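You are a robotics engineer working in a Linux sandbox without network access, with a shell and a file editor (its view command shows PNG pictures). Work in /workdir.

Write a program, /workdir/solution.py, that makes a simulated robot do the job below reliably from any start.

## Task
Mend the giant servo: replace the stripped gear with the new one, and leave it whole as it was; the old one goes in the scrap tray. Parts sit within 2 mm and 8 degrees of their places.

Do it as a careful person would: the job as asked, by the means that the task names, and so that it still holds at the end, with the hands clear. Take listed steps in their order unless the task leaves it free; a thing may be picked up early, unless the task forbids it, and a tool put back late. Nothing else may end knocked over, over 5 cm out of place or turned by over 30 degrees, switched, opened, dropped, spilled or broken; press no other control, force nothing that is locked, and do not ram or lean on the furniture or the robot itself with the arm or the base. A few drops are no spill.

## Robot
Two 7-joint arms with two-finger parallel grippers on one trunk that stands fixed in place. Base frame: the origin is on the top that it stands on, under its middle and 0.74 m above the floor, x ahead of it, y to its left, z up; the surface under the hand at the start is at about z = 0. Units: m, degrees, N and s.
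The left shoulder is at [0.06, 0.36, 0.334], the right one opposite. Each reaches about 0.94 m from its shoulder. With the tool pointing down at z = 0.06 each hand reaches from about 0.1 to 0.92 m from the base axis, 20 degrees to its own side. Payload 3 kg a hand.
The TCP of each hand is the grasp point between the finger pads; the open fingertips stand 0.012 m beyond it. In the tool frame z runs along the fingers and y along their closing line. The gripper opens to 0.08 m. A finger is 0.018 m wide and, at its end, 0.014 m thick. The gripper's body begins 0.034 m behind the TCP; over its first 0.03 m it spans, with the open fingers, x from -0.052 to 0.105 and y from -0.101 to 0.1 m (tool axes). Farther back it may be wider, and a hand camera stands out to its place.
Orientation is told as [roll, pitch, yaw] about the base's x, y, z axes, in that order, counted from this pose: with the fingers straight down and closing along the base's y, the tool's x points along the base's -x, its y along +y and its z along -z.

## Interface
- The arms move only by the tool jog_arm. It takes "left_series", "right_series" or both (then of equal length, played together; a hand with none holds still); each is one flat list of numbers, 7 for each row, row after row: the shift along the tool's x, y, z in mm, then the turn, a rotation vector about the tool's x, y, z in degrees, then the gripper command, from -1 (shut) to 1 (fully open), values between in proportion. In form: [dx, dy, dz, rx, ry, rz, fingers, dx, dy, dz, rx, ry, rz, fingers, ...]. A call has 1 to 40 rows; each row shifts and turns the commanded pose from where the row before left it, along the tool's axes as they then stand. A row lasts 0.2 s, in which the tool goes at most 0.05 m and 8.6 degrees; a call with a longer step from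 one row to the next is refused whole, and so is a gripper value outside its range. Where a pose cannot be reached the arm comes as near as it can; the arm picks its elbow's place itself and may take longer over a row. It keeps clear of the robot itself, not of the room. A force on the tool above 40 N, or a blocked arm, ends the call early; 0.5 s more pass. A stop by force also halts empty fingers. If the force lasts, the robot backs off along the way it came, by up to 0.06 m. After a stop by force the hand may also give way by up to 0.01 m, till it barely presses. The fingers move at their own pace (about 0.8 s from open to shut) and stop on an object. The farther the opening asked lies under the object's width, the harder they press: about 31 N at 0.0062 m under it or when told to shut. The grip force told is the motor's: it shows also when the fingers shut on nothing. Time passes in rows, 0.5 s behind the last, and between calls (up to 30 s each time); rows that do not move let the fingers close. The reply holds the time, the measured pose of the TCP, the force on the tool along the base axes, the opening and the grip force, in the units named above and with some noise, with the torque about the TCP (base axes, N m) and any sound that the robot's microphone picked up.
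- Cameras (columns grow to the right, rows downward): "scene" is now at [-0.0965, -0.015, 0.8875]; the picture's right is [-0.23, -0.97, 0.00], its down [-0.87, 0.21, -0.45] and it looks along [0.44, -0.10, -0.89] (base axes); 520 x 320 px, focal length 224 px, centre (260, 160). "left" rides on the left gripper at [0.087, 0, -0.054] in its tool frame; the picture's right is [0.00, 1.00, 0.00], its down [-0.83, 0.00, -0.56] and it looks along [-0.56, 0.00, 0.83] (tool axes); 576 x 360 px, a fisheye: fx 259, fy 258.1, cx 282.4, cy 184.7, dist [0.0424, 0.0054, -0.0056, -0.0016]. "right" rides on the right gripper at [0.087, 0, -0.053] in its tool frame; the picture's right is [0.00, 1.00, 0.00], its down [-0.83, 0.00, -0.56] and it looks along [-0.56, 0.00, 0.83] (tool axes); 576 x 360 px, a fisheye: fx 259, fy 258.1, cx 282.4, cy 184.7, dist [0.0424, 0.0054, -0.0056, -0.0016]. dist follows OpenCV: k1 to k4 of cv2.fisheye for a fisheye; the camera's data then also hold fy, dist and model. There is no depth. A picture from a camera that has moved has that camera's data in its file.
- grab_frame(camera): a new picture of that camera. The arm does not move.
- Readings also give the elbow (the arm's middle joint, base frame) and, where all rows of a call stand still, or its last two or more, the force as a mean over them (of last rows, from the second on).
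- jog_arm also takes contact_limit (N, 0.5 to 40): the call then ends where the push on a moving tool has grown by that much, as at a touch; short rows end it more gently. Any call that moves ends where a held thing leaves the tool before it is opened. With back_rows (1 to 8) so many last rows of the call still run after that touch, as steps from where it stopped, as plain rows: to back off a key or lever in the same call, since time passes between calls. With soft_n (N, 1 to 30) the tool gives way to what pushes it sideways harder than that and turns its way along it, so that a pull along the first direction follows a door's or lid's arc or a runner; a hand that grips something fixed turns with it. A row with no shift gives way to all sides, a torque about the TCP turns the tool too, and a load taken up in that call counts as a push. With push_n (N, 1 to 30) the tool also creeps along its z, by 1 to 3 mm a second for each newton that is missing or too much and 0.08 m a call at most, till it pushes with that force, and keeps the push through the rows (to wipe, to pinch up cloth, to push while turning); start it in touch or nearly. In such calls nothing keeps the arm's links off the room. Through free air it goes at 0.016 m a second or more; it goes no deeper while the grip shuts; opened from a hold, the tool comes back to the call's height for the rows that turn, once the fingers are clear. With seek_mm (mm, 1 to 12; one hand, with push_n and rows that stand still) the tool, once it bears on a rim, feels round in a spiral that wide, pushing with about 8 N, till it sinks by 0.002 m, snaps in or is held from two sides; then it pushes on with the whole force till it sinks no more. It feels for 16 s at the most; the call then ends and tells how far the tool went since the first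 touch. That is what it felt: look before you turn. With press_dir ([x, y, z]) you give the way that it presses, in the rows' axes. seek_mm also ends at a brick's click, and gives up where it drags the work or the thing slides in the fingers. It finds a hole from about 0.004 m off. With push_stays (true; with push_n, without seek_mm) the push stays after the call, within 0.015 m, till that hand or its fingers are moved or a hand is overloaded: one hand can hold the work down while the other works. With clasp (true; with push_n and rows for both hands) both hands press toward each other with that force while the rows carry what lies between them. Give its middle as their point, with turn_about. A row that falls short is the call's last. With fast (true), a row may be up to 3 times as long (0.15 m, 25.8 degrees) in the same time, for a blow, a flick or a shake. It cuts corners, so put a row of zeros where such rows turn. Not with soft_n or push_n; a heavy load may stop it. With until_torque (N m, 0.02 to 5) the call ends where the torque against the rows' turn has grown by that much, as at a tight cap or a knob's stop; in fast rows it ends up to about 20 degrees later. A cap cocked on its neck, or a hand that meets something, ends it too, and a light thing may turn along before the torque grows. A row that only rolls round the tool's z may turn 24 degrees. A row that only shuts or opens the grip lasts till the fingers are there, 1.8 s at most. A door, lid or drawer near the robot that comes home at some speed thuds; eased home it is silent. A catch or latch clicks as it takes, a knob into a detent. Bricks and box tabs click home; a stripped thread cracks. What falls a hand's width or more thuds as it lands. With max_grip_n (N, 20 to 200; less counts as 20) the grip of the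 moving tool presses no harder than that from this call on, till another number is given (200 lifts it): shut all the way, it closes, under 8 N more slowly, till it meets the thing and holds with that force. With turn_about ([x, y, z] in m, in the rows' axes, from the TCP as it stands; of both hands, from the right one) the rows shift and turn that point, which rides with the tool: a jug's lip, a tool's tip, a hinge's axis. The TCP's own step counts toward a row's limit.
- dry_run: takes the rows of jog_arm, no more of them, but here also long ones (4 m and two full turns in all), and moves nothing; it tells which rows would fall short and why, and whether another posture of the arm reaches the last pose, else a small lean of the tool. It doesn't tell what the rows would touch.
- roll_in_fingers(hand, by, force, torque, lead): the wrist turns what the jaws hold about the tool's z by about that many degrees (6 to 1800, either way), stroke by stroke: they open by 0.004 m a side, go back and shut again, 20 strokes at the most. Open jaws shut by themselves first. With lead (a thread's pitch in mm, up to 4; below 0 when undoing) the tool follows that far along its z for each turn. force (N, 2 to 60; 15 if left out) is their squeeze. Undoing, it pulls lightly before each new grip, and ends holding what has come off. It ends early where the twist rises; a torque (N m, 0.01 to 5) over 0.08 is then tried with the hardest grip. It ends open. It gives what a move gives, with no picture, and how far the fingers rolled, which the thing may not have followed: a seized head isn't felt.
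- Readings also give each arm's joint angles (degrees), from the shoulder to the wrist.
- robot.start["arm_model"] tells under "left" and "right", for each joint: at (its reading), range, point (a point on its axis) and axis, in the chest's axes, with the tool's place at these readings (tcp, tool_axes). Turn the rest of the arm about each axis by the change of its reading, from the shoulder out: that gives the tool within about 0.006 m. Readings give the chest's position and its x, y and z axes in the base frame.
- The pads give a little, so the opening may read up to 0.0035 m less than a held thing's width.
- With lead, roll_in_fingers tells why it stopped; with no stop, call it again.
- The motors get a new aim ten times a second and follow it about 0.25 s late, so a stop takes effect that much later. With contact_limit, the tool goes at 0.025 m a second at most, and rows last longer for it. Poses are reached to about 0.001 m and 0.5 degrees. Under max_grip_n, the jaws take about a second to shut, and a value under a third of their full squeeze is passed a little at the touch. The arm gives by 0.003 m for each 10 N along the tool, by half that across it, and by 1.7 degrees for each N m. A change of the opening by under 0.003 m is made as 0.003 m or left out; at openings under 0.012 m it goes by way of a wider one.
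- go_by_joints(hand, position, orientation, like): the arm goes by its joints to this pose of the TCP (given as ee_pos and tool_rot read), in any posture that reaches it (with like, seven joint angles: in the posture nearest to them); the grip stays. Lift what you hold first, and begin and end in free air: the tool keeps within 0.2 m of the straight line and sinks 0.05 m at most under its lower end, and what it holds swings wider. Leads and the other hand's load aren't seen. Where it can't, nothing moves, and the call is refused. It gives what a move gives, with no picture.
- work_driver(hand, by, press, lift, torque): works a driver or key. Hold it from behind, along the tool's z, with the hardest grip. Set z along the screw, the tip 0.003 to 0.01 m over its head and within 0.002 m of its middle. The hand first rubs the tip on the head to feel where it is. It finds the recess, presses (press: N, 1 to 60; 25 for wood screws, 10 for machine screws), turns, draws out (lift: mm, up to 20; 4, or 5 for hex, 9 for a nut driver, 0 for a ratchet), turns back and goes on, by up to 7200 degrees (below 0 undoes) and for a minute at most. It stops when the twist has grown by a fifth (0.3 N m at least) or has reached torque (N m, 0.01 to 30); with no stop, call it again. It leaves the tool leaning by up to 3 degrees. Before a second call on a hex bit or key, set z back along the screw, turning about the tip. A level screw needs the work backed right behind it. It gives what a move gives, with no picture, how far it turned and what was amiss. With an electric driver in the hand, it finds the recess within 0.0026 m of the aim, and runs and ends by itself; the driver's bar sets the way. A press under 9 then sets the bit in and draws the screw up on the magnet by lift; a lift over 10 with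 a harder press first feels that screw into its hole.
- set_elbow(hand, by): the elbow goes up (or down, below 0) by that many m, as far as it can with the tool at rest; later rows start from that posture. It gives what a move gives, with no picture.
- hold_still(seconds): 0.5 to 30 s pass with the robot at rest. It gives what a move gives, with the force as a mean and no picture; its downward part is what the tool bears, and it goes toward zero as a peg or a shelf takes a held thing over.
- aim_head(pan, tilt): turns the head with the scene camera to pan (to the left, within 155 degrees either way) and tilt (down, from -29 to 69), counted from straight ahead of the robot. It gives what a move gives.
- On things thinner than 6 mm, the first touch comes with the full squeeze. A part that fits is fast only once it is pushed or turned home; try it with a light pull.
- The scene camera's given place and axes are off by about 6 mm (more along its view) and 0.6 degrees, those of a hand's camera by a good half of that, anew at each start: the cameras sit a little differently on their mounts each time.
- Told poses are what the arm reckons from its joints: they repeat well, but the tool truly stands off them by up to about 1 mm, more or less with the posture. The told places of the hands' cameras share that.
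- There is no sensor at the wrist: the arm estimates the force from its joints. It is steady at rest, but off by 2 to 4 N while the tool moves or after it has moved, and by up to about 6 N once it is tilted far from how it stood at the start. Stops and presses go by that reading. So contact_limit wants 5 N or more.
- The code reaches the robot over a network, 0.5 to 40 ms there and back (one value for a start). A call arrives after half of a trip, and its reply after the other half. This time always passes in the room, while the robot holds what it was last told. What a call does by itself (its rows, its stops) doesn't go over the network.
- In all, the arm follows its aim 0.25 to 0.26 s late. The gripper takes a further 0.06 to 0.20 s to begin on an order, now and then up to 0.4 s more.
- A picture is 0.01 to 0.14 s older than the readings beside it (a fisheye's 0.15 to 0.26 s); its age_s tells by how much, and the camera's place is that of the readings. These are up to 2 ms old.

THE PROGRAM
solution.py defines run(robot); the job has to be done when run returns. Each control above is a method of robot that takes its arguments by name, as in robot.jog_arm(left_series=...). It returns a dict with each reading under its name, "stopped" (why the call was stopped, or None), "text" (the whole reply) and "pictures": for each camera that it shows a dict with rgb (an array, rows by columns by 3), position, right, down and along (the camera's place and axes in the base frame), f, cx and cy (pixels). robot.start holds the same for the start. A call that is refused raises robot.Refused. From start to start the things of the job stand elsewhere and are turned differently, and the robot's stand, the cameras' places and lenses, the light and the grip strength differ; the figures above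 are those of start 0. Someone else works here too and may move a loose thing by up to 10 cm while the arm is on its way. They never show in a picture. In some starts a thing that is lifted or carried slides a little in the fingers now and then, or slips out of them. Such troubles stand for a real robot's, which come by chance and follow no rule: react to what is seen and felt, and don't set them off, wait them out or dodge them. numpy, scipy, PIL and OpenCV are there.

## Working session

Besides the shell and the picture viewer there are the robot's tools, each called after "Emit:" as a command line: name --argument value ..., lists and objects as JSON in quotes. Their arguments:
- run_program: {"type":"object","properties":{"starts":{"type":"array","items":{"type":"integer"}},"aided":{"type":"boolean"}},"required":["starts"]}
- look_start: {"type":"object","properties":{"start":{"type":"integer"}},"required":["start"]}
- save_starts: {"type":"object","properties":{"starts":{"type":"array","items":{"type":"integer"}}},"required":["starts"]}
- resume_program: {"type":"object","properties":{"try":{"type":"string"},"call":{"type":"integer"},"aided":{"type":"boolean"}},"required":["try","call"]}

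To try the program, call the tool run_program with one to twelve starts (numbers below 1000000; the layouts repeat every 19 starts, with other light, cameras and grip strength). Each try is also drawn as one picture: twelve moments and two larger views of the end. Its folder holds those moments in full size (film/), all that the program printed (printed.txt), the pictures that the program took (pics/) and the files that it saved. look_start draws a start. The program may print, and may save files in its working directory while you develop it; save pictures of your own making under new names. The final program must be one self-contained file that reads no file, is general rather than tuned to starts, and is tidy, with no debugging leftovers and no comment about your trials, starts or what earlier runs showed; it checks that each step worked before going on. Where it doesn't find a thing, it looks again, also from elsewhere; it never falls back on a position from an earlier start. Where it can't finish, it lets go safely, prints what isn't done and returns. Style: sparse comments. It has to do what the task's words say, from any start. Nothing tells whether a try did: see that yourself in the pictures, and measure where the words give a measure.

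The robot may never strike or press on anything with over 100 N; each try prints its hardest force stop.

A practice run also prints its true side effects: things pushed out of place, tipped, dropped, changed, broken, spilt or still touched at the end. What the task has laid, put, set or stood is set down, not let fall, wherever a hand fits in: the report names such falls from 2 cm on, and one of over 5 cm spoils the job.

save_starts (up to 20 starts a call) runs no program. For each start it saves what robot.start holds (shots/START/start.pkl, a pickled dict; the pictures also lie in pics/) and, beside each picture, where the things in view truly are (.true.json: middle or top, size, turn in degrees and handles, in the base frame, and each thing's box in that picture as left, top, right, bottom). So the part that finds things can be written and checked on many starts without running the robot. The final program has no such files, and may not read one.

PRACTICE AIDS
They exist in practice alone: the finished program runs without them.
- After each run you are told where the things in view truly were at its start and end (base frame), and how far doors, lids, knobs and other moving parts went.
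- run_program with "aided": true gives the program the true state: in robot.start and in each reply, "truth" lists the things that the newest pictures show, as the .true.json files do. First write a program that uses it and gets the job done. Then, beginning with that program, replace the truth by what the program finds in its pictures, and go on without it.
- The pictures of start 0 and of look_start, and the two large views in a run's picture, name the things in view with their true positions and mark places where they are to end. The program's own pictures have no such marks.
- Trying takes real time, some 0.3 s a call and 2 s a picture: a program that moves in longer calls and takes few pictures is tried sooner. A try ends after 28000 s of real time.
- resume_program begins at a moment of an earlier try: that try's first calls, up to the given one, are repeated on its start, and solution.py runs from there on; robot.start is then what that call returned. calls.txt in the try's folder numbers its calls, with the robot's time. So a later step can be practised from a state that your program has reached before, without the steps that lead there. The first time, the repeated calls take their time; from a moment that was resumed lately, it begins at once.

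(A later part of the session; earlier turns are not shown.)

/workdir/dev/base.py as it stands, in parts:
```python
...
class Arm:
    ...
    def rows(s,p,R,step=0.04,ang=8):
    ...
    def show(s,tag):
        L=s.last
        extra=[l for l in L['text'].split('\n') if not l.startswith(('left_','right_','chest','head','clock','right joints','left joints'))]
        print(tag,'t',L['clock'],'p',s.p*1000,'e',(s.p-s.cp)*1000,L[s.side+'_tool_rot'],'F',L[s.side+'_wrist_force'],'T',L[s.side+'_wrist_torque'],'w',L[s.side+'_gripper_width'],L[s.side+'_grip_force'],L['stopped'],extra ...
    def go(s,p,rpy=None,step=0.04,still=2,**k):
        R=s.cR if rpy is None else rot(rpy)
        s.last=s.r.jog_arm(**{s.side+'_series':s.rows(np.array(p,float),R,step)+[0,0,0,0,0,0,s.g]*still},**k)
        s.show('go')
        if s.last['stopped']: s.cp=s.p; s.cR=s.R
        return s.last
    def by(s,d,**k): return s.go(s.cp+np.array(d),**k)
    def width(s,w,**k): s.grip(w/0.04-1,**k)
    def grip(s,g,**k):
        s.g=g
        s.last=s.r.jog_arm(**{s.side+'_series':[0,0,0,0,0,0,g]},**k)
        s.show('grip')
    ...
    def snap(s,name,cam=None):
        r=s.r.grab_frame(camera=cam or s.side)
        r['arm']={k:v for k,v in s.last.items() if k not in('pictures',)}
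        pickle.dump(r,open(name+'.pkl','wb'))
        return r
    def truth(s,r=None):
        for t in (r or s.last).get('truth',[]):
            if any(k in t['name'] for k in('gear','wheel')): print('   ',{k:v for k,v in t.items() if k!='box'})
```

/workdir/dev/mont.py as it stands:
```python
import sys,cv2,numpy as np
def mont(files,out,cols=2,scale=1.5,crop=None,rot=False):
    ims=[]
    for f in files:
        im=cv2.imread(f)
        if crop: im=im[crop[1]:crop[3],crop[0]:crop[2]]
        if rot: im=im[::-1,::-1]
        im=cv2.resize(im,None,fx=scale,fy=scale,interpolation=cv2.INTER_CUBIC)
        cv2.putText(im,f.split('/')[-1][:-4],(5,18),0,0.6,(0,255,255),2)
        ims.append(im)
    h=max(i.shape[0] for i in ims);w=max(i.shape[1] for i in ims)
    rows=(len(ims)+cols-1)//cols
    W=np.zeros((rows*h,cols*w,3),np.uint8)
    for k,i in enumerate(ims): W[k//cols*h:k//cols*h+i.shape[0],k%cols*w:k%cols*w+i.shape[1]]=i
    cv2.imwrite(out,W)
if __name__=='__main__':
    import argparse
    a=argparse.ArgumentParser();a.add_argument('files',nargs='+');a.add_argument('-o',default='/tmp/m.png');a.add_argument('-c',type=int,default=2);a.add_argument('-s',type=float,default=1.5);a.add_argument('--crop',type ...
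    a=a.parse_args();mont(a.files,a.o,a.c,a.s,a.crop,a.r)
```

```bash
cd /workdir; R=runs/006_start0; cat $R/printed.txt | cut -c1-330 | head -22; tail -3 $R/calls.txt; python3 dev/mont.py $(ls $R/pics/*_right.png $R/pics/*_left.png| grep -v 000_ | sort | tail -7) -r -c 4 -s 1.4 --crop 130 20 440 360 -o /tmp/m1.png
```

```text
go t 66.0 p [275.3 -60.5 139. ] e [ 0.3 -0.5 -1. ] [-0.1, 0.0, 90.1] F [-1.1, 2.0, 0.0] T [-0.23, 0.12, -0.02] w 0.0547 0.1 None []
grip t 67.3 p [275.8 109.6 129.9] e [ 0.  -0.1  0. ] [-0.1, -35.0, -89.6] F [0.4, 0.4, 1.7] T [-0.18, 0.24, 0.18] w 0.0 23.1 None []
go t 68.8 p [275.   68.6 100. ] e [ 0.  -0.1  0. ] [0.0, -39.8, -89.8] F [-0.8, 1.2, 2.3] T [-0.29, 0.5, 0.29] w 0.0 23.2 None []
go t 73.2 p [274.8  68.1  68. ] e [-0.2 -0.6  8. ] [0.0, -39.8, -89.8] F [-1.2, 0.2, 3.9] T [-0.16, 0.34, 0.4] w 0.0 23.0 stopped in row 19 (left hand): the force on the tool changed by as much as was asked; the commanded pose now lies on the row's line, as far along as the tool got ["stopped in row 19 (left hand): the force on 
hold t 74.2 p [274.8  68.1  68. ] e [0. 0. 0.] [0.0, -39.8, -89.8] F [-0.9, -0.1, 2.7] T [-0.18, 0.33, 0.41] w 0.0 23.6 None []
push t 76.3 p [275.   68.9  67.2] e [ 0.2  0.8 -0.8] [-0.2, -40.2, -89.7] F [-2.1, 2.1, 18.1] T [-0.33, 0.4, 0.39] w 0.0 22.7 None []
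go t 77.8 p [275.7  -5.7 119.4] e [ 0.7 -0.7 -0.6] [-0.2, -14.8, 90.1] F [-1.2, 0.8, -0.8] T [-0.01, -0.07, 0.0] w 0.0547 0.1 None []
go t 79.3 p [275.   -5.5  89.5] e [ 0.  -0.5 -0.5] [-0.2, -14.8, 90.1] F [-1.5, 0.9, 0.6] T [0.05, -0.03, 0.0] w 0.0547 0.1 None []
grip t 80.5 p [274.3  -5.4  89.5] e [-0.7 -0.4 -0.5] [-0.1, -14.8, 90.2] F [-4.2, 1.6, 0.6] T [-0.02, -0.05, 0.03] w 0.0348 31.0 None ['heard: pop']
go t 81.7 p [274.5  -5.3  90.7] e [-0.5 -0.3 -0.3] [-0.1, -14.8, 90.2] F [-4.8, 0.1, 1.3] T [0.07, 0.0, 0.01] w 0.0348 31.0 None []
    left [-2.9, 2.6, 23.5] [0.2752, 0.069, 0.0671]
go t 82.9 p [274.6  -5.5  91.3] e [-0.4 -0.5 -0.7] [-0.1, -14.8, 90.2] F [-3.8, 0.5, -0.5] T [0.07, 0.07, 0.01] w 0.0348 31.6 None []
    left [-1.5, 1.7, 16.6] [0.2752, 0.069, 0.0671]
go t 84.1 p [274.6  -5.2  91.8] e [-0.4 -0.2 -1.2] [-0.1, -14.7, 90.3] F [-3.8, -1.5, -0.6] T [0.05, 0.1, 0.0] w 0.0348 30.8 None []
    left [-2.4, 1.9, 22.6] [0.2753, 0.069, 0.067]
go t 85.3 p [274.5  -5.4  92.6] e [-0.5 -0.4 -1.4] [-0.2, -14.8, 90.2] F [-3.7, -0.1, -0.8] T [0.07, 0.1, 0.03] w 0.0348 31.1 None []
    left [-2.3, 2.6, 18.1] [0.2753, 0.069, 0.067]
go t 86.5 p [275.3  -5.   94.5] e [ 0.3  0.  -0.5] [-0.3, -14.8, 90.1] F [-1.2, 0.3, -0.1] T [0.04, -0.08, -0.05] w 0.0348 31.2 None []
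    left [-1.7, 1.3, 20.8] [0.2753, 0.069, 0.067]
go t 87.6 p [275.5  -5.1  95.4] e [ 0.5 -0.1 -0.6] [-0.3, -14.8, 90.1] F [-1.2, -0.4, -0.4] T [0.1, -0.03, -0.07] w 0.0348 31.7 None []
    left [-1.7, 1.2, 18.1] [0.2753, 0.069, 0.067]
go t 88.8 p [275.6  -5.1  96.4] e [ 0.6 -0.1 -0.6] [-0.3, -14.8, 90.1] F [-0.6, -0.1, -0.6] T [0.03, 0.04, -0.04] w 0.0348 30.8 None []
103 97.2 s jog_arm
104 97.2 s grab_frame
105 98.4 s jog_arm
```

View /tmp/m1.png

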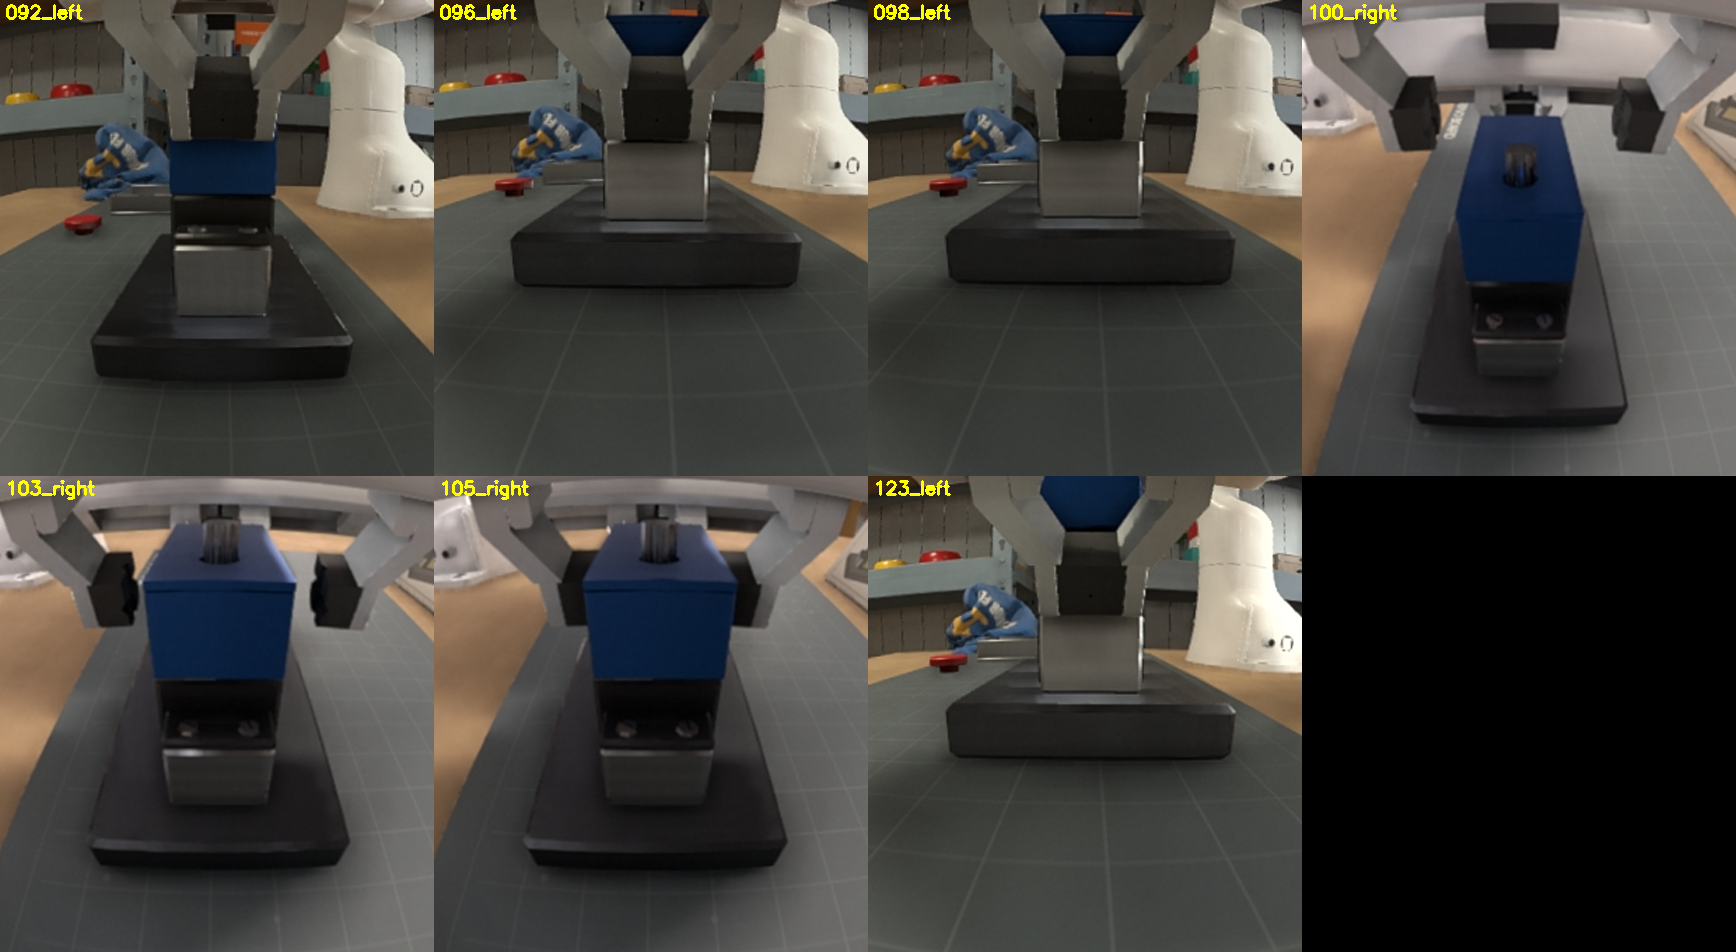

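```bash
cd /workdir; cat dev/base.py > solution.py; cat >> solution.py <<'EOF'
def run(robot):
    a=Arm(robot,'right'); a.g=-1
    p0=a.cp.copy(); R0_=a.cR.copy()
    def turn(rv):
        R=Rot.from_rotvec(np.radians(rv)).as_matrix()@a.cR
        a.last=robot.jog_arm(right_series=a.rows(a.cp,R)+[0,0,0,0,0,0,-1]*2); a.show('turn %s'%rv)
    def back():
        a.last=robot.jog_arm(right_series=a.rows(p0+[0,0,0.002],R0_)+[0,0,0,0,0,0,-1]*2); a.show('back')
        for i in range(12):
            a.by([0,0,-0.001])
            if 'heard' in a.last['text']: break
        a.go(p0)
    for name,rv in (('rock long',[0,0.5,0]),('twist',[0,0,0.5]),('rock short',[0.5,0,0])):
        print('==',name)
        a.by([0,0,0.003])
        for i in range(8):
            turn(rv)
            if 'pop' in a.last['text']: break
        a.truth()
        back()
    a.truth(a.snap('e'))
EOF
```

```text
(no output)
```

Emit:
resume_program --try "runs/004_start0" --call 78 --aided true

```text
start 0: the program ran to its end; ended at 135 s after 62 calls; force stops 0; side effects: giant cover is still touched; picture: runs/007_start0/film.png
truly, at the start (base frame, m): new gear middle [0.255, -0.14, 0.03], turned -90.0 degrees; output gear middle [0.275, -0.009, 0.096], turned -90.0 degrees; gear cover middle [0.275, 0.01, 0.083], turned -90.0 degrees; servo wheel middle [0.275, -0.009, 0.107], turned -90.0 degrees; scrap tray top [0.355, -0.24, 0.019], turned -90.0 degrees; giant servo leaflet middle [0.589, 0.096, 0.133], turned -86.0 degrees; club t-shirt middle [0.444, -0.465, 0.035], its own corners (two of the hem, then the upper outer ends) [[0.363, -0.461, 0.002], [0.439, -0.442, 0.001], [0.46, -0.563, 0.001], [0.383, -0.392, 0.003]], the middle of its top edge [0.535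, -0.518, 0.002], 17% lying open; scrap tray middle [0.355, -0.24, 0.026], turned -90.0 degrees; carbon arm middle [0.658, -0.685, 0.213], turned -176.0 degrees
truly, at the end (base frame, m): new gear middle [0.255, -0.14, 0.03], turned -90.0 degrees; output gear middle [0.277, -0.009, 0.096], turned -86.0 degrees; gear cover middle [0.276, 0.011, 0.085], turned -90.0 degrees; servo wheel middle [0.391, -0.119, 0.022], turned -90.0 degrees; scrap tray top [0.355, -0.24, 0.019], turned -90.0 degrees; giant servo middle [0.276, 0.01, 0.054], turned -87.0 degrees; servo board middle [0.315, 0.01, 0.015], turned -90.0 degrees; scrap tray middle [0.355, -0.24, 0.026], turned -90.0 degrees; giant servo leaflet middle [0.589, 0.096, 0.133], turned -86.0 degrees
0, 'tilt': 0, 'foot_top_z': [0.015, 0.028]}
back t 121.0 p [274.4   9.9  93.1] e [ 0.3  0.2 -0.3] [-0.1, -0.1, 90.3] F [-2.2, 0.7, 0.7] T [-0.18, -0.1, 0.02] w 0.0346 30.9 None []
go t 122.1 p [274.5  10.1  93. ] e [0.4 0.4 0.6] [0.0, -0.3, 90.3] F [-2.9, 0.1, 3.1] T [-0.1, -0.08, 0.0] w 0.0346 30.8 None []
go t 123.2 p [274.5  10.1  93. ] e [0.4 0.4 1.6] [0.0, -0.3, 90.3] F [-2.8, 0.3, 3.0] T [-0.13, -0.07, -0.01] w 0.0346 30.6 None []
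go t 124.3 p [274.6  10.2  93. ] e [0.5 0.5 2.6] [0.0, -0.3, 90.4] F [-3.6, -1.3, 6.5] T [-0.12, -0.04, -0.01] w 0.0346 31.0 None []
go t 125.4 p [274.6  10.2  93. ] e [0.5 0.5 3.6] [-0.1, -0.3, 90.4] F [-3.3, 0.1, 8.3] T [-0.15, -0.09, 0.07] w 0.0346 31.2 None []
go t 126.5 p [274.6  10.2  93. ] e [0.5 0.5 4.6] [-0.1, -0.3, 90.4] F [-4.3, -0.6, 11.2] T [-0.21, -0.08, -0.04] w 0.0346 31.4 None []
go t 127.6 p [274.6  10.2  93. ] e [0.5 0.5 5.6] [-0.1, -0.3, 90.4] F [-4.7, -1.7, 14.4] T [-0.09, 0.0, -0.02] w 0.0346 31.2 None []
go t 128.7 p [274.6  10.2  93. ] e [0.5 0.5 6.6] [-0.1, -0.3, 90.3] F [-5.3, -2.6, 17.4] T [-0.14, -0.01, 0.04] w 0.0346 31.1 None []
go t 129.8 p [274.7  10.3  93. ] e [0.6 0.6 7.6] [-0.1, -0.3, 90.3] F [-6.0, -3.3, 20.4] T [-0.19, 0.0, -0.06] w 0.0346 31.0 None []
go t 131.0 p [274.7  10.3  93. ] e [0.6 0.6 8.6] [-0.1, -0.3, 90.3] F [-6.4, -4.4, 23.5] T [-0.22, -0.02, -0.03] w 0.0346 30.8 None []
go t 132.1 p [274.8  10.4  93. ] e [0.7 0.7 9.6] [-0.1, -0.3, 90.3] F [-7.1, -5.2, 26.4] T [-0.18, 0.06, -0.1] w 0.0346 30.8 None []
go t 133.2 p [275.2  10.4  93.1] e [ 1.1  0.7 10.7] [-0.1, -0.3, 90.3] F [-7.4, -6.0, 29.3] T [-0.26, 0.04, -0.08] w 0.0346 31.3 None []
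go t 134.3 p [275.3  10.4  93.1] e [ 1.2  0.7 11.7] [-0.1, -0.3, 90.3] F [-8.0, -6.7, 32.6] T [-0.26, 0.07, -0.05] w 0.0346 31.2 None []
go t 135.4 p [275.3  10.3  93.1] e [1.2 0.6 1.7] [-0.1, -0.3, 90.3] F [-3.0, 1.1, 5.7] T [-0.16, -0.07, -0.05] w 0.0346 31.1 None []
    {'name': 'new gear', 'centre': [0.255, -0.14, 0.03], 'size': [0.027, 0.027, 0.01], 'yaw': -90.0, 'tilt': 0, 'foot_top_z': [0.025, 0.035]}
    {'name': 'output gear', 'centre': [0.277, -0.009, 0.096], 'size': [0.027, 0.027, 0.022], 'yaw': -86.0, 'tilt': 0, 'foot_top_z': [0.085, 0.107]}
    {'name': 'gear cover', 'centre': [0.276, 0.011, 0.085], 'size': [0.074, 0.035, 0.028], 'yaw': -90.0, 'tilt': 0, 'foot_top_z': [0.071, 0.099]}
    {'name': 'servo wheel', 'centre': [0.391, -0.119, 0.022], 'size': [0.032, 0.032, 0.013], 'yaw': -90.0, 'tilt': 0, 'foot_top_z': [0.015, 0.028]}
```

```bash
cd /workdir; R=$(ls -d runs/* | tail -1); grep -v -e "new gear" -e wheel -e output $R/printed.txt | sed 's/ e \[[^]]*\]//' | cut -c1-170
```

```text
== rock long
go t 68.7 p [274.1   9.7  91.4] [-0.1, 0.1, 90.0] F [-2.2, 6.0, -9.4] T [-0.35, 0.01, 0.06] w 0.0346 30.6 None []
turn [0, 0.5, 0] t 69.8 p [274.3   9.5  91.6] [0.2, 0.1, 90.1] F [-2.2, 6.2, -9.1] T [-0.42, -0.2, 0.08] w 0.0346 30.6 None []
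turn [0, 0.5, 0] t 70.9 p [274.1   9.3  91.6] [0.3, 0.1, 90.4] F [-0.3, 5.2, -10.0] T [-0.38, -0.27, 0.17] w 0.0346 30.9 None []
turn [0, 0.5, 0] t 72.0 p [274.2   9.6  94.5] [1.3, -0.1, 89.9] F [-0.8, -0.3, -1.5] T [-0.34, 0.02, 0.0] w 0.0346 31.5 None ['heard: pop']
    {'name': 'gear cover', 'centre': [0.275, 0.01, 0.086], 'size': [0.074, 0.035, 0.028], 'yaw': -90.0, 'tilt': 1, 'foot_top_z': [0.071, 0.1]}
back t 73.1 p [274.2   9.5  92.9] [0.2, -0.1, 90.0] F [-1.8, -0.7, -1.3] T [-0.36, 0.11, 0.08] w 0.0346 30.8 None []
go t 74.2 p [274.4   9.2  92.8] [0.2, -0.2, 90.0] F [-3.3, 0.4, -0.8] T [-0.3, 0.01, 0.07] w 0.0346 31.0 None []
go t 75.3 p [274.2   9.3  92.7] [0.1, -0.1, 90.0] F [-1.9, 0.3, 1.6] T [-0.34, -0.02, 0.08] w 0.0346 30.7 None []
go t 76.5 p [274.4   9.3  92.7] [0.1, -0.1, 90.1] F [-4.7, -0.1, 4.8] T [-0.38, -0.02, 0.11] w 0.0346 30.9 None []
go t 77.6 p [274.2   9.4  92.6] [0.0, -0.1, 90.2] F [-3.0, -1.8, 7.8] T [-0.38, -0.01, 0.1] w 0.0346 30.9 None []
go t 78.7 p [274.3   9.5  92.5] [0.1, 0.0, 90.4] F [-5.6, -1.6, 11.0] T [-0.41, 0.04, 0.18] w 0.0346 30.9 None []
go t 79.8 p [274.3   9.5  92.5] [0.1, 0.0, 90.4] F [-6.3, -2.7, 14.2] T [-0.49, 0.03, 0.14] w 0.0346 31.0 None []
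go t 80.9 p [274.3   9.6  92.4] [0.0, 0.0, 90.3] F [-3.9, -4.3, 16.5] T [-0.48, 0.01, 0.18] w 0.0346 30.7 None []
go t 82.0 p [274.4   9.7  92.3] [0.2, 0.0, 90.4] F [-7.0, -4.3, 20.0] T [-0.45, 0.13, 0.13] w 0.0346 31.0 None []
go t 83.1 p [274.    9.3  91.3] [-0.1, -0.1, 90.3] F [-6.5, -7.6, 21.2] T [-0.47, 0.01, 0.19] w 0.0346 30.7 None ['heard: snap']
go t 84.2 p [274.    9.3  91.4] [0.0, -0.1, 90.4] F [-4.0, 1.3, -0.5] T [-0.36, -0.13, 0.17] w 0.0346 30.6 None []
== twist
go t 85.3 p [274.    9.3  91.4] [0.0, -0.2, 90.4] F [-2.3, 4.5, -9.7] T [-0.32, -0.15, 0.17] w 0.0346 31.0 None []
turn [0, 0, 0.5] t 86.5 p [274.    9.3  91.4] [-0.1, -0.2, 90.4] F [-2.3, 4.5, -9.5] T [-0.34, -0.1, 0.07] w 0.0346 31.2 None []
turn [0, 0, 0.5] t 87.6 p [274.    9.2  91.4] [-0.1, -0.2, 90.6] F [-2.7, 4.6, -9.4] T [-0.36, -0.1, -0.12] w 0.0346 30.7 None []
turn [0, 0, 0.5] t 88.7 p [274.6   9.   91.4] [-0.1, -0.1, 91.3] F [-2.5, -0.1, -9.5] T [-0.39, -0.02, -0.08] w 0.0346 30.9 None []
turn [0, 0, 0.5] t 89.8 p [274.9   9.1  91.4] [-0.1, -0.1, 91.7] F [-0.6, -0.2, -10.7] T [-0.41, -0.02, 0.0] w 0.0346 30.7 None []
turn [0, 0, 0.5] t 90.9 p [274.8   9.   91.4] [-0.1, -0.1, 92.0] F [-0.8, 2.8, -11.9] T [-0.36, -0.01, -0.1] w 0.0346 30.9 None []
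turn [0, 0, 0.5] t 92.0 p [275.2   9.3  91.4] [-0.1, -0.1, 92.7] F [0.5, -0.1, -10.8] T [-0.4, 0.0, -0.05] w 0.0346 30.9 None []
turn [0, 0, 0.5] t 93.1 p [274.7   9.5  91.4] [-0.1, -0.1, 93.2] F [-0.8, 3.3, -11.4] T [-0.38, 0.02, -0.04] w 0.0346 30.6 None []
turn [0, 0, 0.5] t 94.2 p [274.7   9.3  91.4] [-0.1, -0.1, 93.8] F [-1.1, 1.9, -10.9] T [-0.31, -0.08, -0.12] w 0.0346 31.2 None []
    {'name': 'gear cover', 'centre': [0.276, 0.01, 0.083], 'size': [0.074, 0.035, 0.028], 'yaw': -86.0, 'tilt': 0, 'foot_top_z': [0.069, 0.097]}
back t 95.4 p [274.7   9.6  93.7] [-0.1, -0.1, 90.3] F [-2.3, 1.9, -0.5] T [-0.31, -0.11, 0.1] w 0.0346 31.0 None ['heard: pop']
go t 96.5 p [274.7   9.6  93.4] [-0.1, -0.1, 90.3] F [-2.4, 1.2, 2.0] T [-0.19, -0.1, 0.1] w 0.0346 31.0 None []
go t 97.6 p [274.7   9.7  93.4] [-0.1, -0.1, 90.3] F [-3.4, 0.0, 6.0] T [-0.24, -0.1, 0.13] w 0.0346 30.9 None []
go t 98.7 p [274.8   9.7  93.4] [-0.1, -0.1, 90.3] F [-4.2, -1.0, 9.1] T [-0.31, -0.12, 0.07] w 0.0346 30.3 None []
go t 99.8 p [274.8   9.7  93.3] [-0.1, -0.1, 90.3] F [-4.6, -1.9, 11.9] T [-0.28, -0.08, 0.16] w 0.0346 30.8 None []
go t 100.9 p [274.8   9.8  93.3] [-0.1, -0.1, 90.3] F [-5.1, -2.9, 15.1] T [-0.39, -0.12, 0.16] w 0.0346 30.8 None []
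go t 102.0 p [274.8   9.8  93.3] [-0.1, -0.1, 90.3] F [-5.6, -4.0, 17.9] T [-0.27, -0.04, 0.22] w 0.0346 30.9 None []
go t 103.2 p [274.9   9.9  93.3] [-0.1, -0.1, 90.3] F [-6.5, -4.5, 21.0] T [-0.34, -0.05, 0.04] w 0.0346 31.1 None []
go t 104.3 p [274.9   9.9  93.3] [0.0, -0.2, 90.3] F [-6.8, -5.6, 24.0] T [-0.4, 0.0, 0.15] w 0.0346 31.3 None []
go t 105.4 p [275.   10.1  93.2] [-0.1, -0.2, 90.3] F [-7.3, -6.5, 26.9] T [-0.35, -0.03, 0.18] w 0.0346 31.1 None []
go t 106.5 p [275.   10.1  93.2] [-0.1, -0.3, 90.3] F [-7.3, -4.7, 29.1] T [-0.35, -0.03, 0.16] w 0.0346 30.7 None []
go t 107.6 p [275.2  10.3  93.2] [-0.1, -0.3, 90.3] F [-7.4, -4.6, 28.9] T [-0.34, -0.06, 0.16] w 0.0346 30.9 None []
go t 108.7 p [275.2  10.3  93.2] [-0.1, -0.4, 90.3] F [-8.0, -5.7, 31.9] T [-0.28, 0.05, 0.15] w 0.0346 31.2 None []
go t 109.8 p [275.2   9.9  93.2] [-0.1, -0.3, 90.3] F [-3.0, 1.9, 6.0] T [-0.27, -0.05, 0.09] w 0.0346 31.2 None []
== rock short
go t 110.9 p [274.7   9.7  94.4] [-0.1, -0.1, 90.3] F [-1.5, 2.3, -1.2] T [-0.26, 0.01, 0.03] w 0.0346 31.2 None []
turn [0.5, 0, 0] t 112.0 p [274.8   9.7  94.4] [-0.2, -0.6, 90.3] F [-0.9, 2.1, -0.8] T [-0.25, 0.05, 0.04] w 0.0346 31.7 None []
turn [0.5, 0, 0] t 113.2 p [274.8   9.5  94.3] [0.2, -1.2, 90.3] F [-1.2, 1.2, -0.6] T [-0.13, 0.04, 0.11] w 0.0346 30.5 None []
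turn [0.5, 0, 0] t 114.3 p [274.8   9.4  94.2] [0.1, -1.7, 90.3] F [-1.7, 1.0, -0.6] T [-0.1, 0.0, 0.06] w 0.0346 30.6 None []
turn [0.5, 0, 0] t 115.4 p [274.7   9.4  94.6] [-0.1, -2.2, 90.3] F [-1.5, 0.7, -1.2] T [-0.08, 0.07, 0.05] w 0.0346 31.1 None []
turn [0.5, 0, 0] t 116.5 p [274.7   9.4  94.6] [-0.1, -2.2, 90.3] F [-1.5, 0.8, -1.1] T [-0.08, 0.07, 0.04] w 0.0346 30.9 None []
turn [0.5, 0, 0] t 117.6 p [274.7   9.3  94.6] [-0.2, -2.7, 90.3] F [-1.3, 0.7, -0.6] T [-0.07, -0.02, 0.04] w 0.0346 30.7 None []
turn [0.5, 0, 0] t 118.7 p [274.9   9.6  94.9] [0.0, -3.4, 90.3] F [-1.3, 0.9, 0.8] T [-0.18, -0.05, -0.03] w 0.0346 31.5 None []
turn [0.5, 0, 0] t 119.8 p [274.8   9.4  95.1] [-0.1, -3.8, 90.3] F [-2.0, 0.5, 1.1] T [-0.16, -0.05, -0.05] w 0.0346 30.7 None []
    {'name': 'gear cover', 'centre': [0.276, 0.01, 0.087], 'size': [0.074, 0.035, 0.028], 'yaw': -90.0, 'tilt': 3, 'foot_top_z': [0.071, 0.103]}
back t 121.0 p [274.4   9.9  93.1] [-0.1, -0.1, 90.3] F [-2.2, 0.7, 0.7] T [-0.18, -0.1, 0.02] w 0.0346 30.9 None []
go t 122.1 p [274.5  10.1  93. ] [0.0, -0.3, 90.3] F [-2.9, 0.1, 3.1] T [-0.1, -0.08, 0.0] w 0.0346 30.8 None []
go t 123.2 p [274.5  10.1  93. ] [0.0, -0.3, 90.3] F [-2.8, 0.3, 3.0] T [-0.13, -0.07, -0.01] w 0.0346 30.6 None []
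go t 124.3 p [274.6  10.2  93. ] [0.0, -0.3, 90.4] F [-3.6, -1.3, 6.5] T [-0.12, -0.04, -0.01] w 0.0346 31.0 None []
go t 125.4 p [274.6  10.2  93. ] [-0.1, -0.3, 90.4] F [-3.3, 0.1, 8.3] T [-0.15, -0.09, 0.07] w 0.0346 31.2 None []
go t 126.5 p [274.6  10.2  93. ] [-0.1, -0.3, 90.4] F [-4.3, -0.6, 11.2] T [-0.21, -0.08, -0.04] w 0.0346 31.4 None []
go t 127.6 p [274.6  10.2  93. ] [-0.1, -0.3, 90.4] F [-4.7, -1.7, 14.4] T [-0.09, 0.0, -0.02] w 0.0346 31.2 None []
go t 128.7 p [274.6  10.2  93. ] [-0.1, -0.3, 90.3] F [-5.3, -2.6, 17.4] T [-0.14, -0.01, 0.04] w 0.0346 31.1 None []
go t 129.8 p [274.7  10.3  93. ] [-0.1, -0.3, 90.3] F [-6.0, -3.3, 20.4] T [-0.19, 0.0, -0.06] w 0.0346 31.0 None []
go t 131.0 p [274.7  10.3  93. ] [-0.1, -0.3, 90.3] F [-6.4, -4.4, 23.5] T [-0.22, -0.02, -0.03] w 0.0346 30.8 None []
go t 132.1 p [274.8  10.4  93. ] [-0.1, -0.3, 90.3] F [-7.1, -5.2, 26.4] T [-0.18, 0.06, -0.1] w 0.0346 30.8 None []
go t 133.2 p [275.2  10.4  93.1] [-0.1, -0.3, 90.3] F [-7.4, -6.0, 29.3] T [-0.26, 0.04, -0.08] w 0.0346 31.3 None []
go t 134.3 p [275.3  10.4  93.1] [-0.1, -0.3, 90.3] F [-8.0, -6.7, 32.6] T [-0.26, 0.07, -0.05] w 0.0346 31.2 None []
go t 135.4 p [275.3  10.3  93.1] [-0.1, -0.3, 90.3] F [-3.0, 1.1, 5.7] T [-0.16, -0.07, -0.05] w 0.0346 31.1 None []
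    {'name': 'gear cover', 'centre': [0.276, 0.011, 0.085], 'size': [0.074, 0.035, 0.028], 'yaw': -90.0, 'tilt': 0, 'foot_top_z': [0.071, 0.099]}
```

```bash
cd /workdir; cat >> dev/base.py <<'EOF'
    def turn(s,rv):
        R=Rot.from_rotvec(np.radians(rv)).as_matrix()@s.cR
        s.last=s.r.jog_arm(**{s.side+'_series':s.rows(s.cp,R)+[0,0,0,0,0,0,s.g]*2}); s.show('turn %s'%rv)
EOF
cat dev/base.py > solution.py; cat >> solution.py <<'EOF'
def run(robot):
    a=Arm(robot,'right'); b=Arm(robot,'left'); a.g=-1
    p0=a.cp.copy()
    a.by([0,0,0.0012])
    for i in range(8):
        a.turn([0,0.5,0])
        if 'pop' in a.last['text']: break
    a.go(a.cp+[0,0,0.002],(0,0,90))
    a.by([0,0,0.045],step=0.005); a.truth(a.snap('c4')); b.snap('b7')
    b.go([0.275,0.20,0.25],(0,0,-90)); b.go([0.3,0.40,0.3],(0,0,-90))
    a.go([0.355,0.13,0.14],step=0.02)
    a.go([0.355,0.13,0.045],step=0.02)
    a.go([0.355,0.13,0.03],step=0.002,contact_limit=5,still=0)
    a.width(0.055); a.truth(a.snap('c5'))
    a.go([0.355,0.13,0.146]); a.width(0.08)
    a.go([0.275,0.01,0.125]); a.truth(a.snap('g0'))
    a.go([0.275,0.06,0.11]); a.snap('g1')
    a.go([0.275,0.01,0.15],(0,0,0));
    a.go([0.275,0.01,0.125],(0,0,0)); a.snap('g2')
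    a.go([0.335,0.01,0.125],(0,0,0));
    a.go([0.335,0.01,0.10],(0,0,0)); a.snap('g3')
    a.go([0.32,0.01,0.15],(0,0,0));
    a.go([0.29,0.01,0.135],(0,-35,0)); a.snap('g4')
    a.go([0.30,0.01,0.135],(0,-50,0)); a.snap('g5')
    a.go([0.275,0.01,0.15],(0,0,90));
EOF
```

```text
(no output)
```

Emit:
resume_program --try "runs/004_start0" --call 78 --aided true

```text
start 0: the program ran to its end; ended at 112 s after 35 calls; force stops 0; side effects: none; picture: runs/008_start0/film.png
truly, at the start (base frame, m): new gear middle [0.255, -0.14, 0.03], turned -90.0 degrees; output gear middle [0.275, -0.009, 0.096], turned -90.0 degrees; gear cover middle [0.275, 0.01, 0.083], turned -90.0 degrees; servo wheel middle [0.275, -0.009, 0.107], turned -90.0 degrees; scrap tray top [0.355, -0.24, 0.019], turned -90.0 degrees; giant servo leaflet middle [0.589, 0.096, 0.133], turned -86.0 degrees; club t-shirt middle [0.444, -0.465, 0.035], its own corners (two of the hem, then the upper outer ends) [[0.363, -0.461, 0.002], [0.439, -0.442, 0.001], [0.46, -0.563, 0.001], [0.383, -0.392, 0.003]], the middle of its top edge [0.535, -0.518, 0.002], 17% lying open; scrap tray middle [0.355, -0.24, 0.026], turned -90.0 degrees; carbon arm middle [0.658, -0.685, 0.213], turned -176.0 degrees
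truly, at the end (base frame, m): new gear middle [0.255, -0.14, 0.03], turned -90.0 degrees; brass gear middle [0.275, 0.01, 0.084], turned -90.0 degrees; output gear middle [0.275, -0.009, 0.096], turned -90.0 degrees; gear cover middle [0.357, 0.13, 0.029], turned -90.0 degrees; servo wheel middle [0.391, -0.12, 0.022], turned -90.0 degrees; stripped gear middle [0.275, 0.029, 0.079], turned -90.0 degrees; scrap tray top [0.355, -0.24, 0.019], turned -90.0 degrees; giant servo middle [0.275, 0.01, 0.054], turned -90.0 degrees; servo board middle [0.315, 0.01, 0.015], turned -90.0 degrees; scrap tray middle [0.355, -0.24, 0.026], turned -90.0 degrees; giant servo leaflet middle [0.589, 0.096, 0.133], turned -86.0 degrees
0.01], 'yaw': -90.0, 'tilt': 0, 'foot_top_z': [0.074, 0.084]}
go t 91.1 p [354.7 130.1 146.1] e [-0.3  0.1  0.1] [0.2, -0.1, 90.0] F [-0.3, 2.8, -2.6] T [-0.28, 0.02, 0.04] w 0.0555 0.0 None []
grip t 92.0 p [354.7 130.1 146. ] e [-0.3  0.1  0. ] [0.2, -0.1, 90.0] F [-0.3, 2.7, -2.3] T [-0.26, 0.03, 0.06] w 0.08 0.0 None []
go t 93.7 p [274.7   9.6 124.6] e [-0.3 -0.4 -0.4] [0.1, -0.1, 90.0] F [-2.0, 0.1, -3.2] T [-0.01, -0.03, 0.04] w 0.08 0.0 None []
    {'name': 'new gear', 'centre': [0.255, -0.14, 0.03], 'size': [0.027, 0.027, 0.01], 'yaw': -90.0, 'tilt': 0, 'foot_top_z': [0.025, 0.035]}
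    {'name': 'brass gear', 'centre': [0.275, 0.01, 0.084], 'size': [0.027, 0.027, 0.01], 'yaw': -90.0, 'tilt': 0, 'foot_top_z': [0.079, 0.089]}
    {'name': 'output gear', 'centre': [0.275, -0.009, 0.096], 'size': [0.027, 0.027, 0.022], 'yaw': -90.0, 'tilt': 0, 'foot_top_z': [0.085, 0.107]}
    {'name': 'gear cover', 'centre': [0.357, 0.13, 0.029], 'size': [0.074, 0.035, 0.028], 'yaw': -90.0, 'tilt': 0, 'foot_top_z': [0.015, 0.043]}
    {'name': 'servo wheel', 'centre': [0.391, -0.12, 0.022], 'size': [0.032, 0.032, 0.013], 'yaw': -90.0, 'tilt': 0, 'foot_top_z': [0.015, 0.028]}
    {'name': 'stripped gear', 'centre': [0.275, 0.029, 0.079], 'size': [0.027, 0.027, 0.01], 'yaw': -90.0, 'tilt': 0, 'foot_top_z': [0.074, 0.084]}
go t 95.0 p [274.7  60.2 109.8] e [-0.3  0.2 -0.2] [0.1, -0.1, 90.0] F [-2.4, 1.0, -3.8] T [-0.1, -0.2, 0.08] w 0.08 0.1 None []
go t 98.3 p [275.   10.5 149.5] e [ 0.   0.5 -0.5] [-0.2, -0.3, 0.0] F [-3.9, 0.8, -1.8] T [-0.2, -0.18, -0.05] w 0.08 0.2 None []
go t 99.5 p [274.9  10.  123.9] e [-0.1  0.  -1.1] [-0.2, -0.3, 0.1] F [-3.4, 1.5, -2.1] T [-0.1, -0.3, 0.04] w 0.08 0.0 None []
go t 100.8 p [334.7  10.3 124.1] e [-0.3  0.3 -0.9] [-0.2, -0.3, 0.1] F [0.3, 1.0, -2.5] T [-0.19, 0.1, 0.1] w 0.08 0.0 None []
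go t 101.9 p [335.1   9.6  99.7] e [ 0.1 -0.4 -0.3] [0.1, -0.3, 0.1] F [-2.0, -1.0, -1.6] T [0.03, -0.08, 0.1] w 0.08 0.1 None []
go t 103.2 p [319.5  10.  149.2] e [-0.5  0.  -0.8] [0.1, -0.3, 0.1] F [-2.1, 1.5, -1.5] T [-0.18, -0.14, 0.03] w 0.08 0.1 None []
go t 107.1 p [290.1  10.2 134.5] e [ 0.1  0.2 -0.5] [0.2, -35.4, -0.2] F [0.0, 0.3, -0.2] T [-0.1, 0.1, -0.05] w 0.08 0.0 None []
go t 108.4 p [300.5  10.4 134. ] e [ 0.5  0.4 -1. ] [0.1, -50.2, 0.0] F [-0.7, 0.7, -0.9] T [0.0, -0.08, -0.12] w 0.08 0.1 None []
go t 111.9 p [274.3   9.5 148.9] e [-0.7 -0.5 -1.1] [-0.1, 0.0, 90.0] F [-0.3, 1.1, 1.0] T [-0.11, 0.07, 0.01] w 0.08 0.0 None []
```

```bash
cd /workdir; R=$(ls -d runs/* | tail -1); head -9 $R/printed.txt | sed 's/ e \[[^]]*\]//' | cut -c1-170; tail -1 $R/calls.txt; python3 dev/mont.py $(ls $R/pics/*_right.png | tail -6) -r -c 3 -s 2.2 --crop 140 10 420 290 -o /tmp/m1.png
```

```text
go t 68.7 p [274.1   9.7  91.4] [-0.1, 0.1, 90.0] F [-3.5, 4.0, -3.5] T [-0.39, 0.05, 0.06] w 0.0346 30.6 None []
turn [0, 0.5, 0] t 69.8 p [274.2   9.7  91.4] [0.0, 0.1, 90.0] F [-3.7, 4.7, -4.4] T [-0.44, -0.28, 0.04] w 0.0346 31.0 None []
turn [0, 0.5, 0] t 70.9 p [274.5   9.6  91.6] [0.4, 0.1, 90.0] F [-1.7, 5.1, -5.2] T [-0.53, -0.42, 0.03] w 0.0346 31.0 None []
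turn [0, 0.5, 0] t 72.0 p [274.8   9.5  91.8] [0.7, 0.0, 90.0] F [-1.1, 5.2, -5.2] T [-0.52, -0.45, 0.02] w 0.0346 31.0 None []
turn [0, 0.5, 0] t 73.1 p [275.3   9.5  92. ] [1.1, 0.0, 90.0] F [-0.9, 5.1, -5.1] T [-0.57, -0.49, 0.03] w 0.0346 31.0 None []
turn [0, 0.5, 0] t 74.2 p [275.    9.6  93.6] [2.6, -0.2, 90.0] F [-1.9, 2.1, 0.4] T [-0.4, -0.17, -0.02] w 0.0346 31.1 None ['heard: pop']
go t 75.3 p [274.5   9.4  94.5] [0.2, -0.1, 90.0] F [-4.0, 1.9, -1.4] T [-0.28, 0.01, -0.07] w 0.0346 31.1 None []
go t 78.1 p [274.5   9.9 139.9] [0.1, -0.1, 90.0] F [-0.5, 1.3, -1.7] T [-0.18, 0.07, -0.1] w 0.0346 30.3 None []
    {'name': 'new gear', 'centre': [0.255, -0.14, 0.03], 'size': [0.027, 0.027, 0.01], 'yaw': -90.0, 'tilt': 0, 'foot_top_z': [0.025, 0.035]}
113 111.9 s jog_arm
```

View /tmp/m1.png

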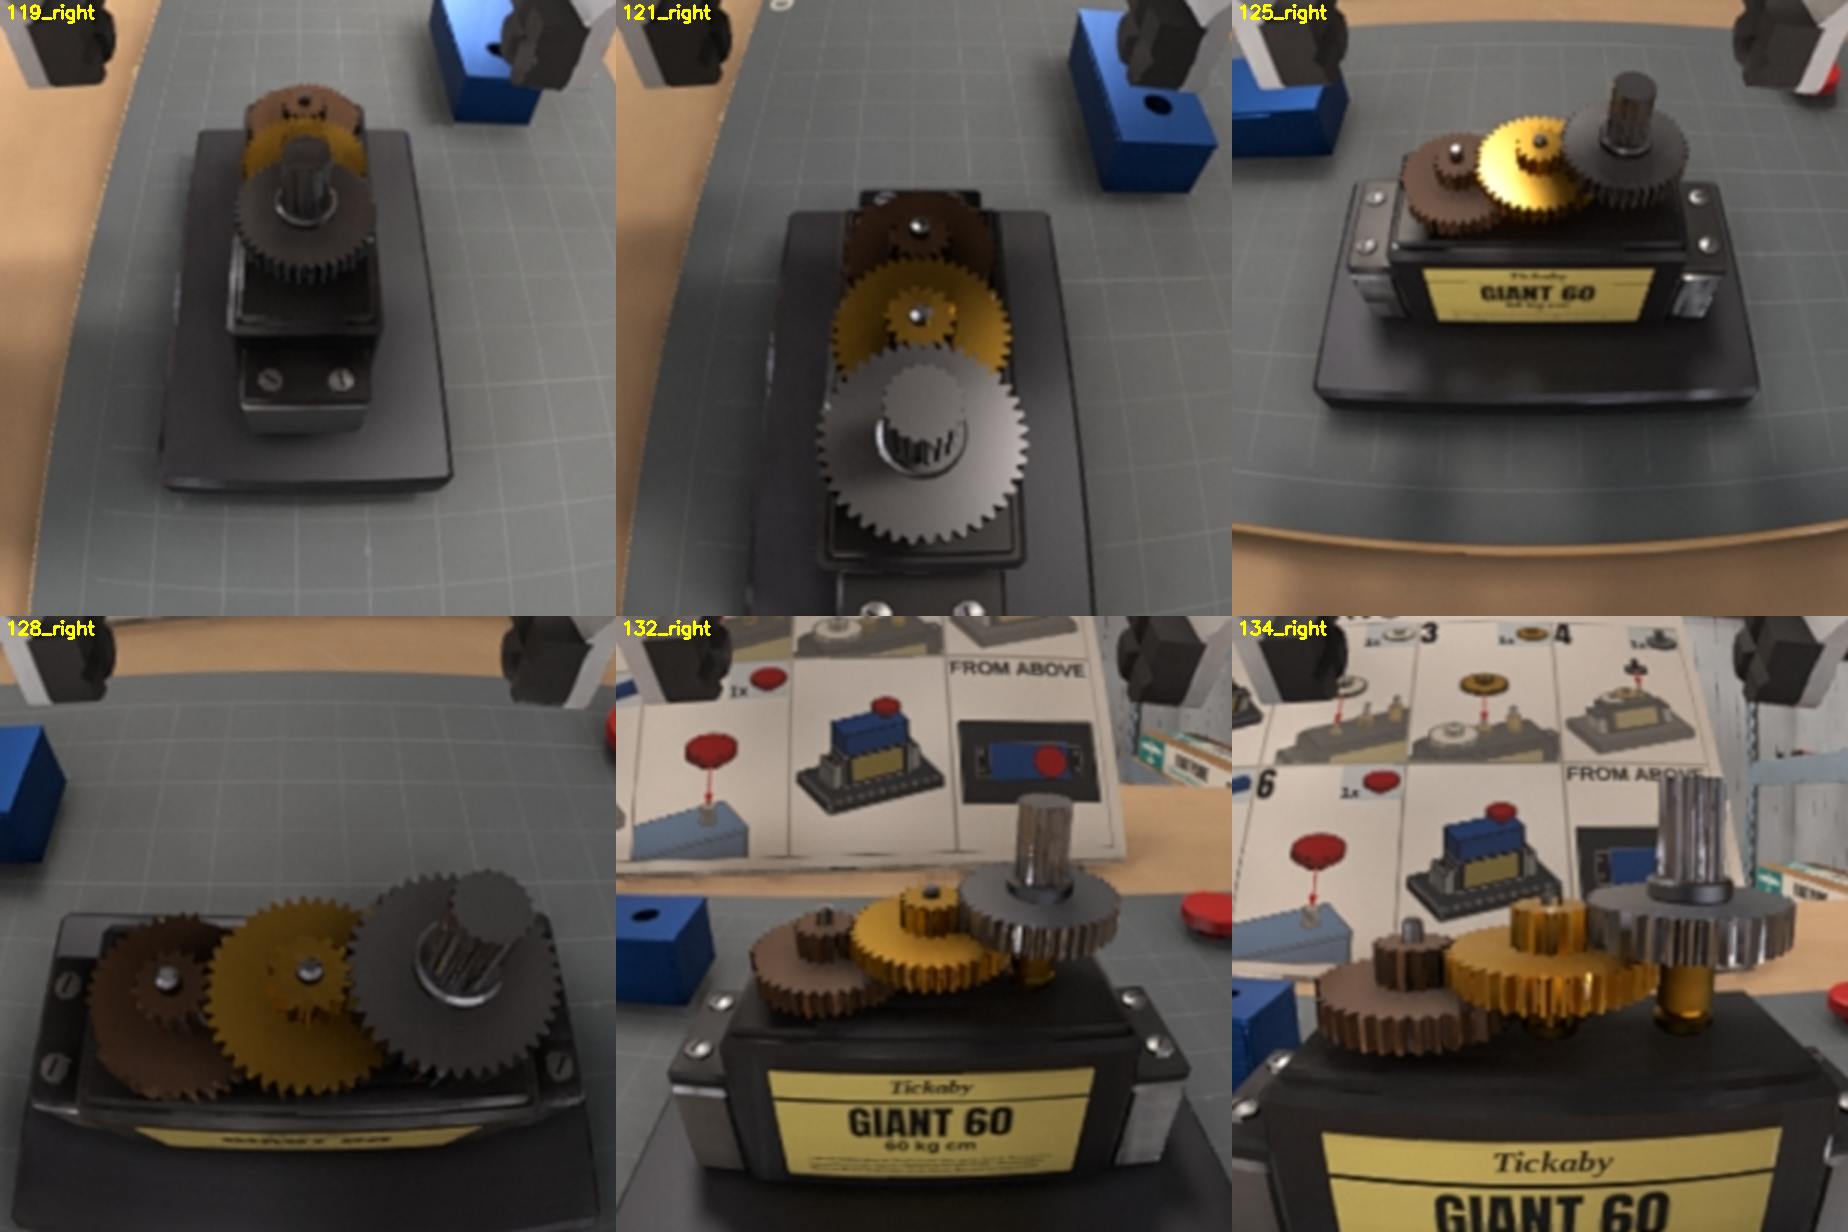

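```bash
cd /workdir; cat dev/base.py > solution.py; cat >> solution.py <<'EOF'
def run(robot):
    a=Arm(robot,'right')
    def take(x,y,z,n):
        a.go([x,y,0.135],(0,0,90)); a.width(0.04); a.snap(n+'0')
        a.go([x,y,z],step=0.01); a.snap(n+'1')
        a.grip(-1,max_grip_n=20); a.snap(n+'2')
        a.by([0,0,0.012],step=0.003); a.snap(n+'3')
        a.go([x,y,0.135],step=0.01); a.truth(a.snap(n+'4'))
    def put(x,y,n):
        a.go([x,y,0.135],step=0.03)
        a.go([x,y,0.035],step=0.02); a.snap(n+'5')
        a.go([x,y,0.02],step=0.002,contact_limit=5,still=0)
        a.width(0.04); a.snap(n+'6')
        a.by([0,0,0.025]); a.truth(a.snap(n+'7'))
        a.go([x,y,0.135])
    take(0.274,-0.009,0.098,'o'); put(0.33,-0.10,'o')
    take(0.274,0.01,0.092,'b'); put(0.33,-0.145,'b')
    take(0.274,0.029,0.087,'s')
EOF
```

```text
(no output)
```

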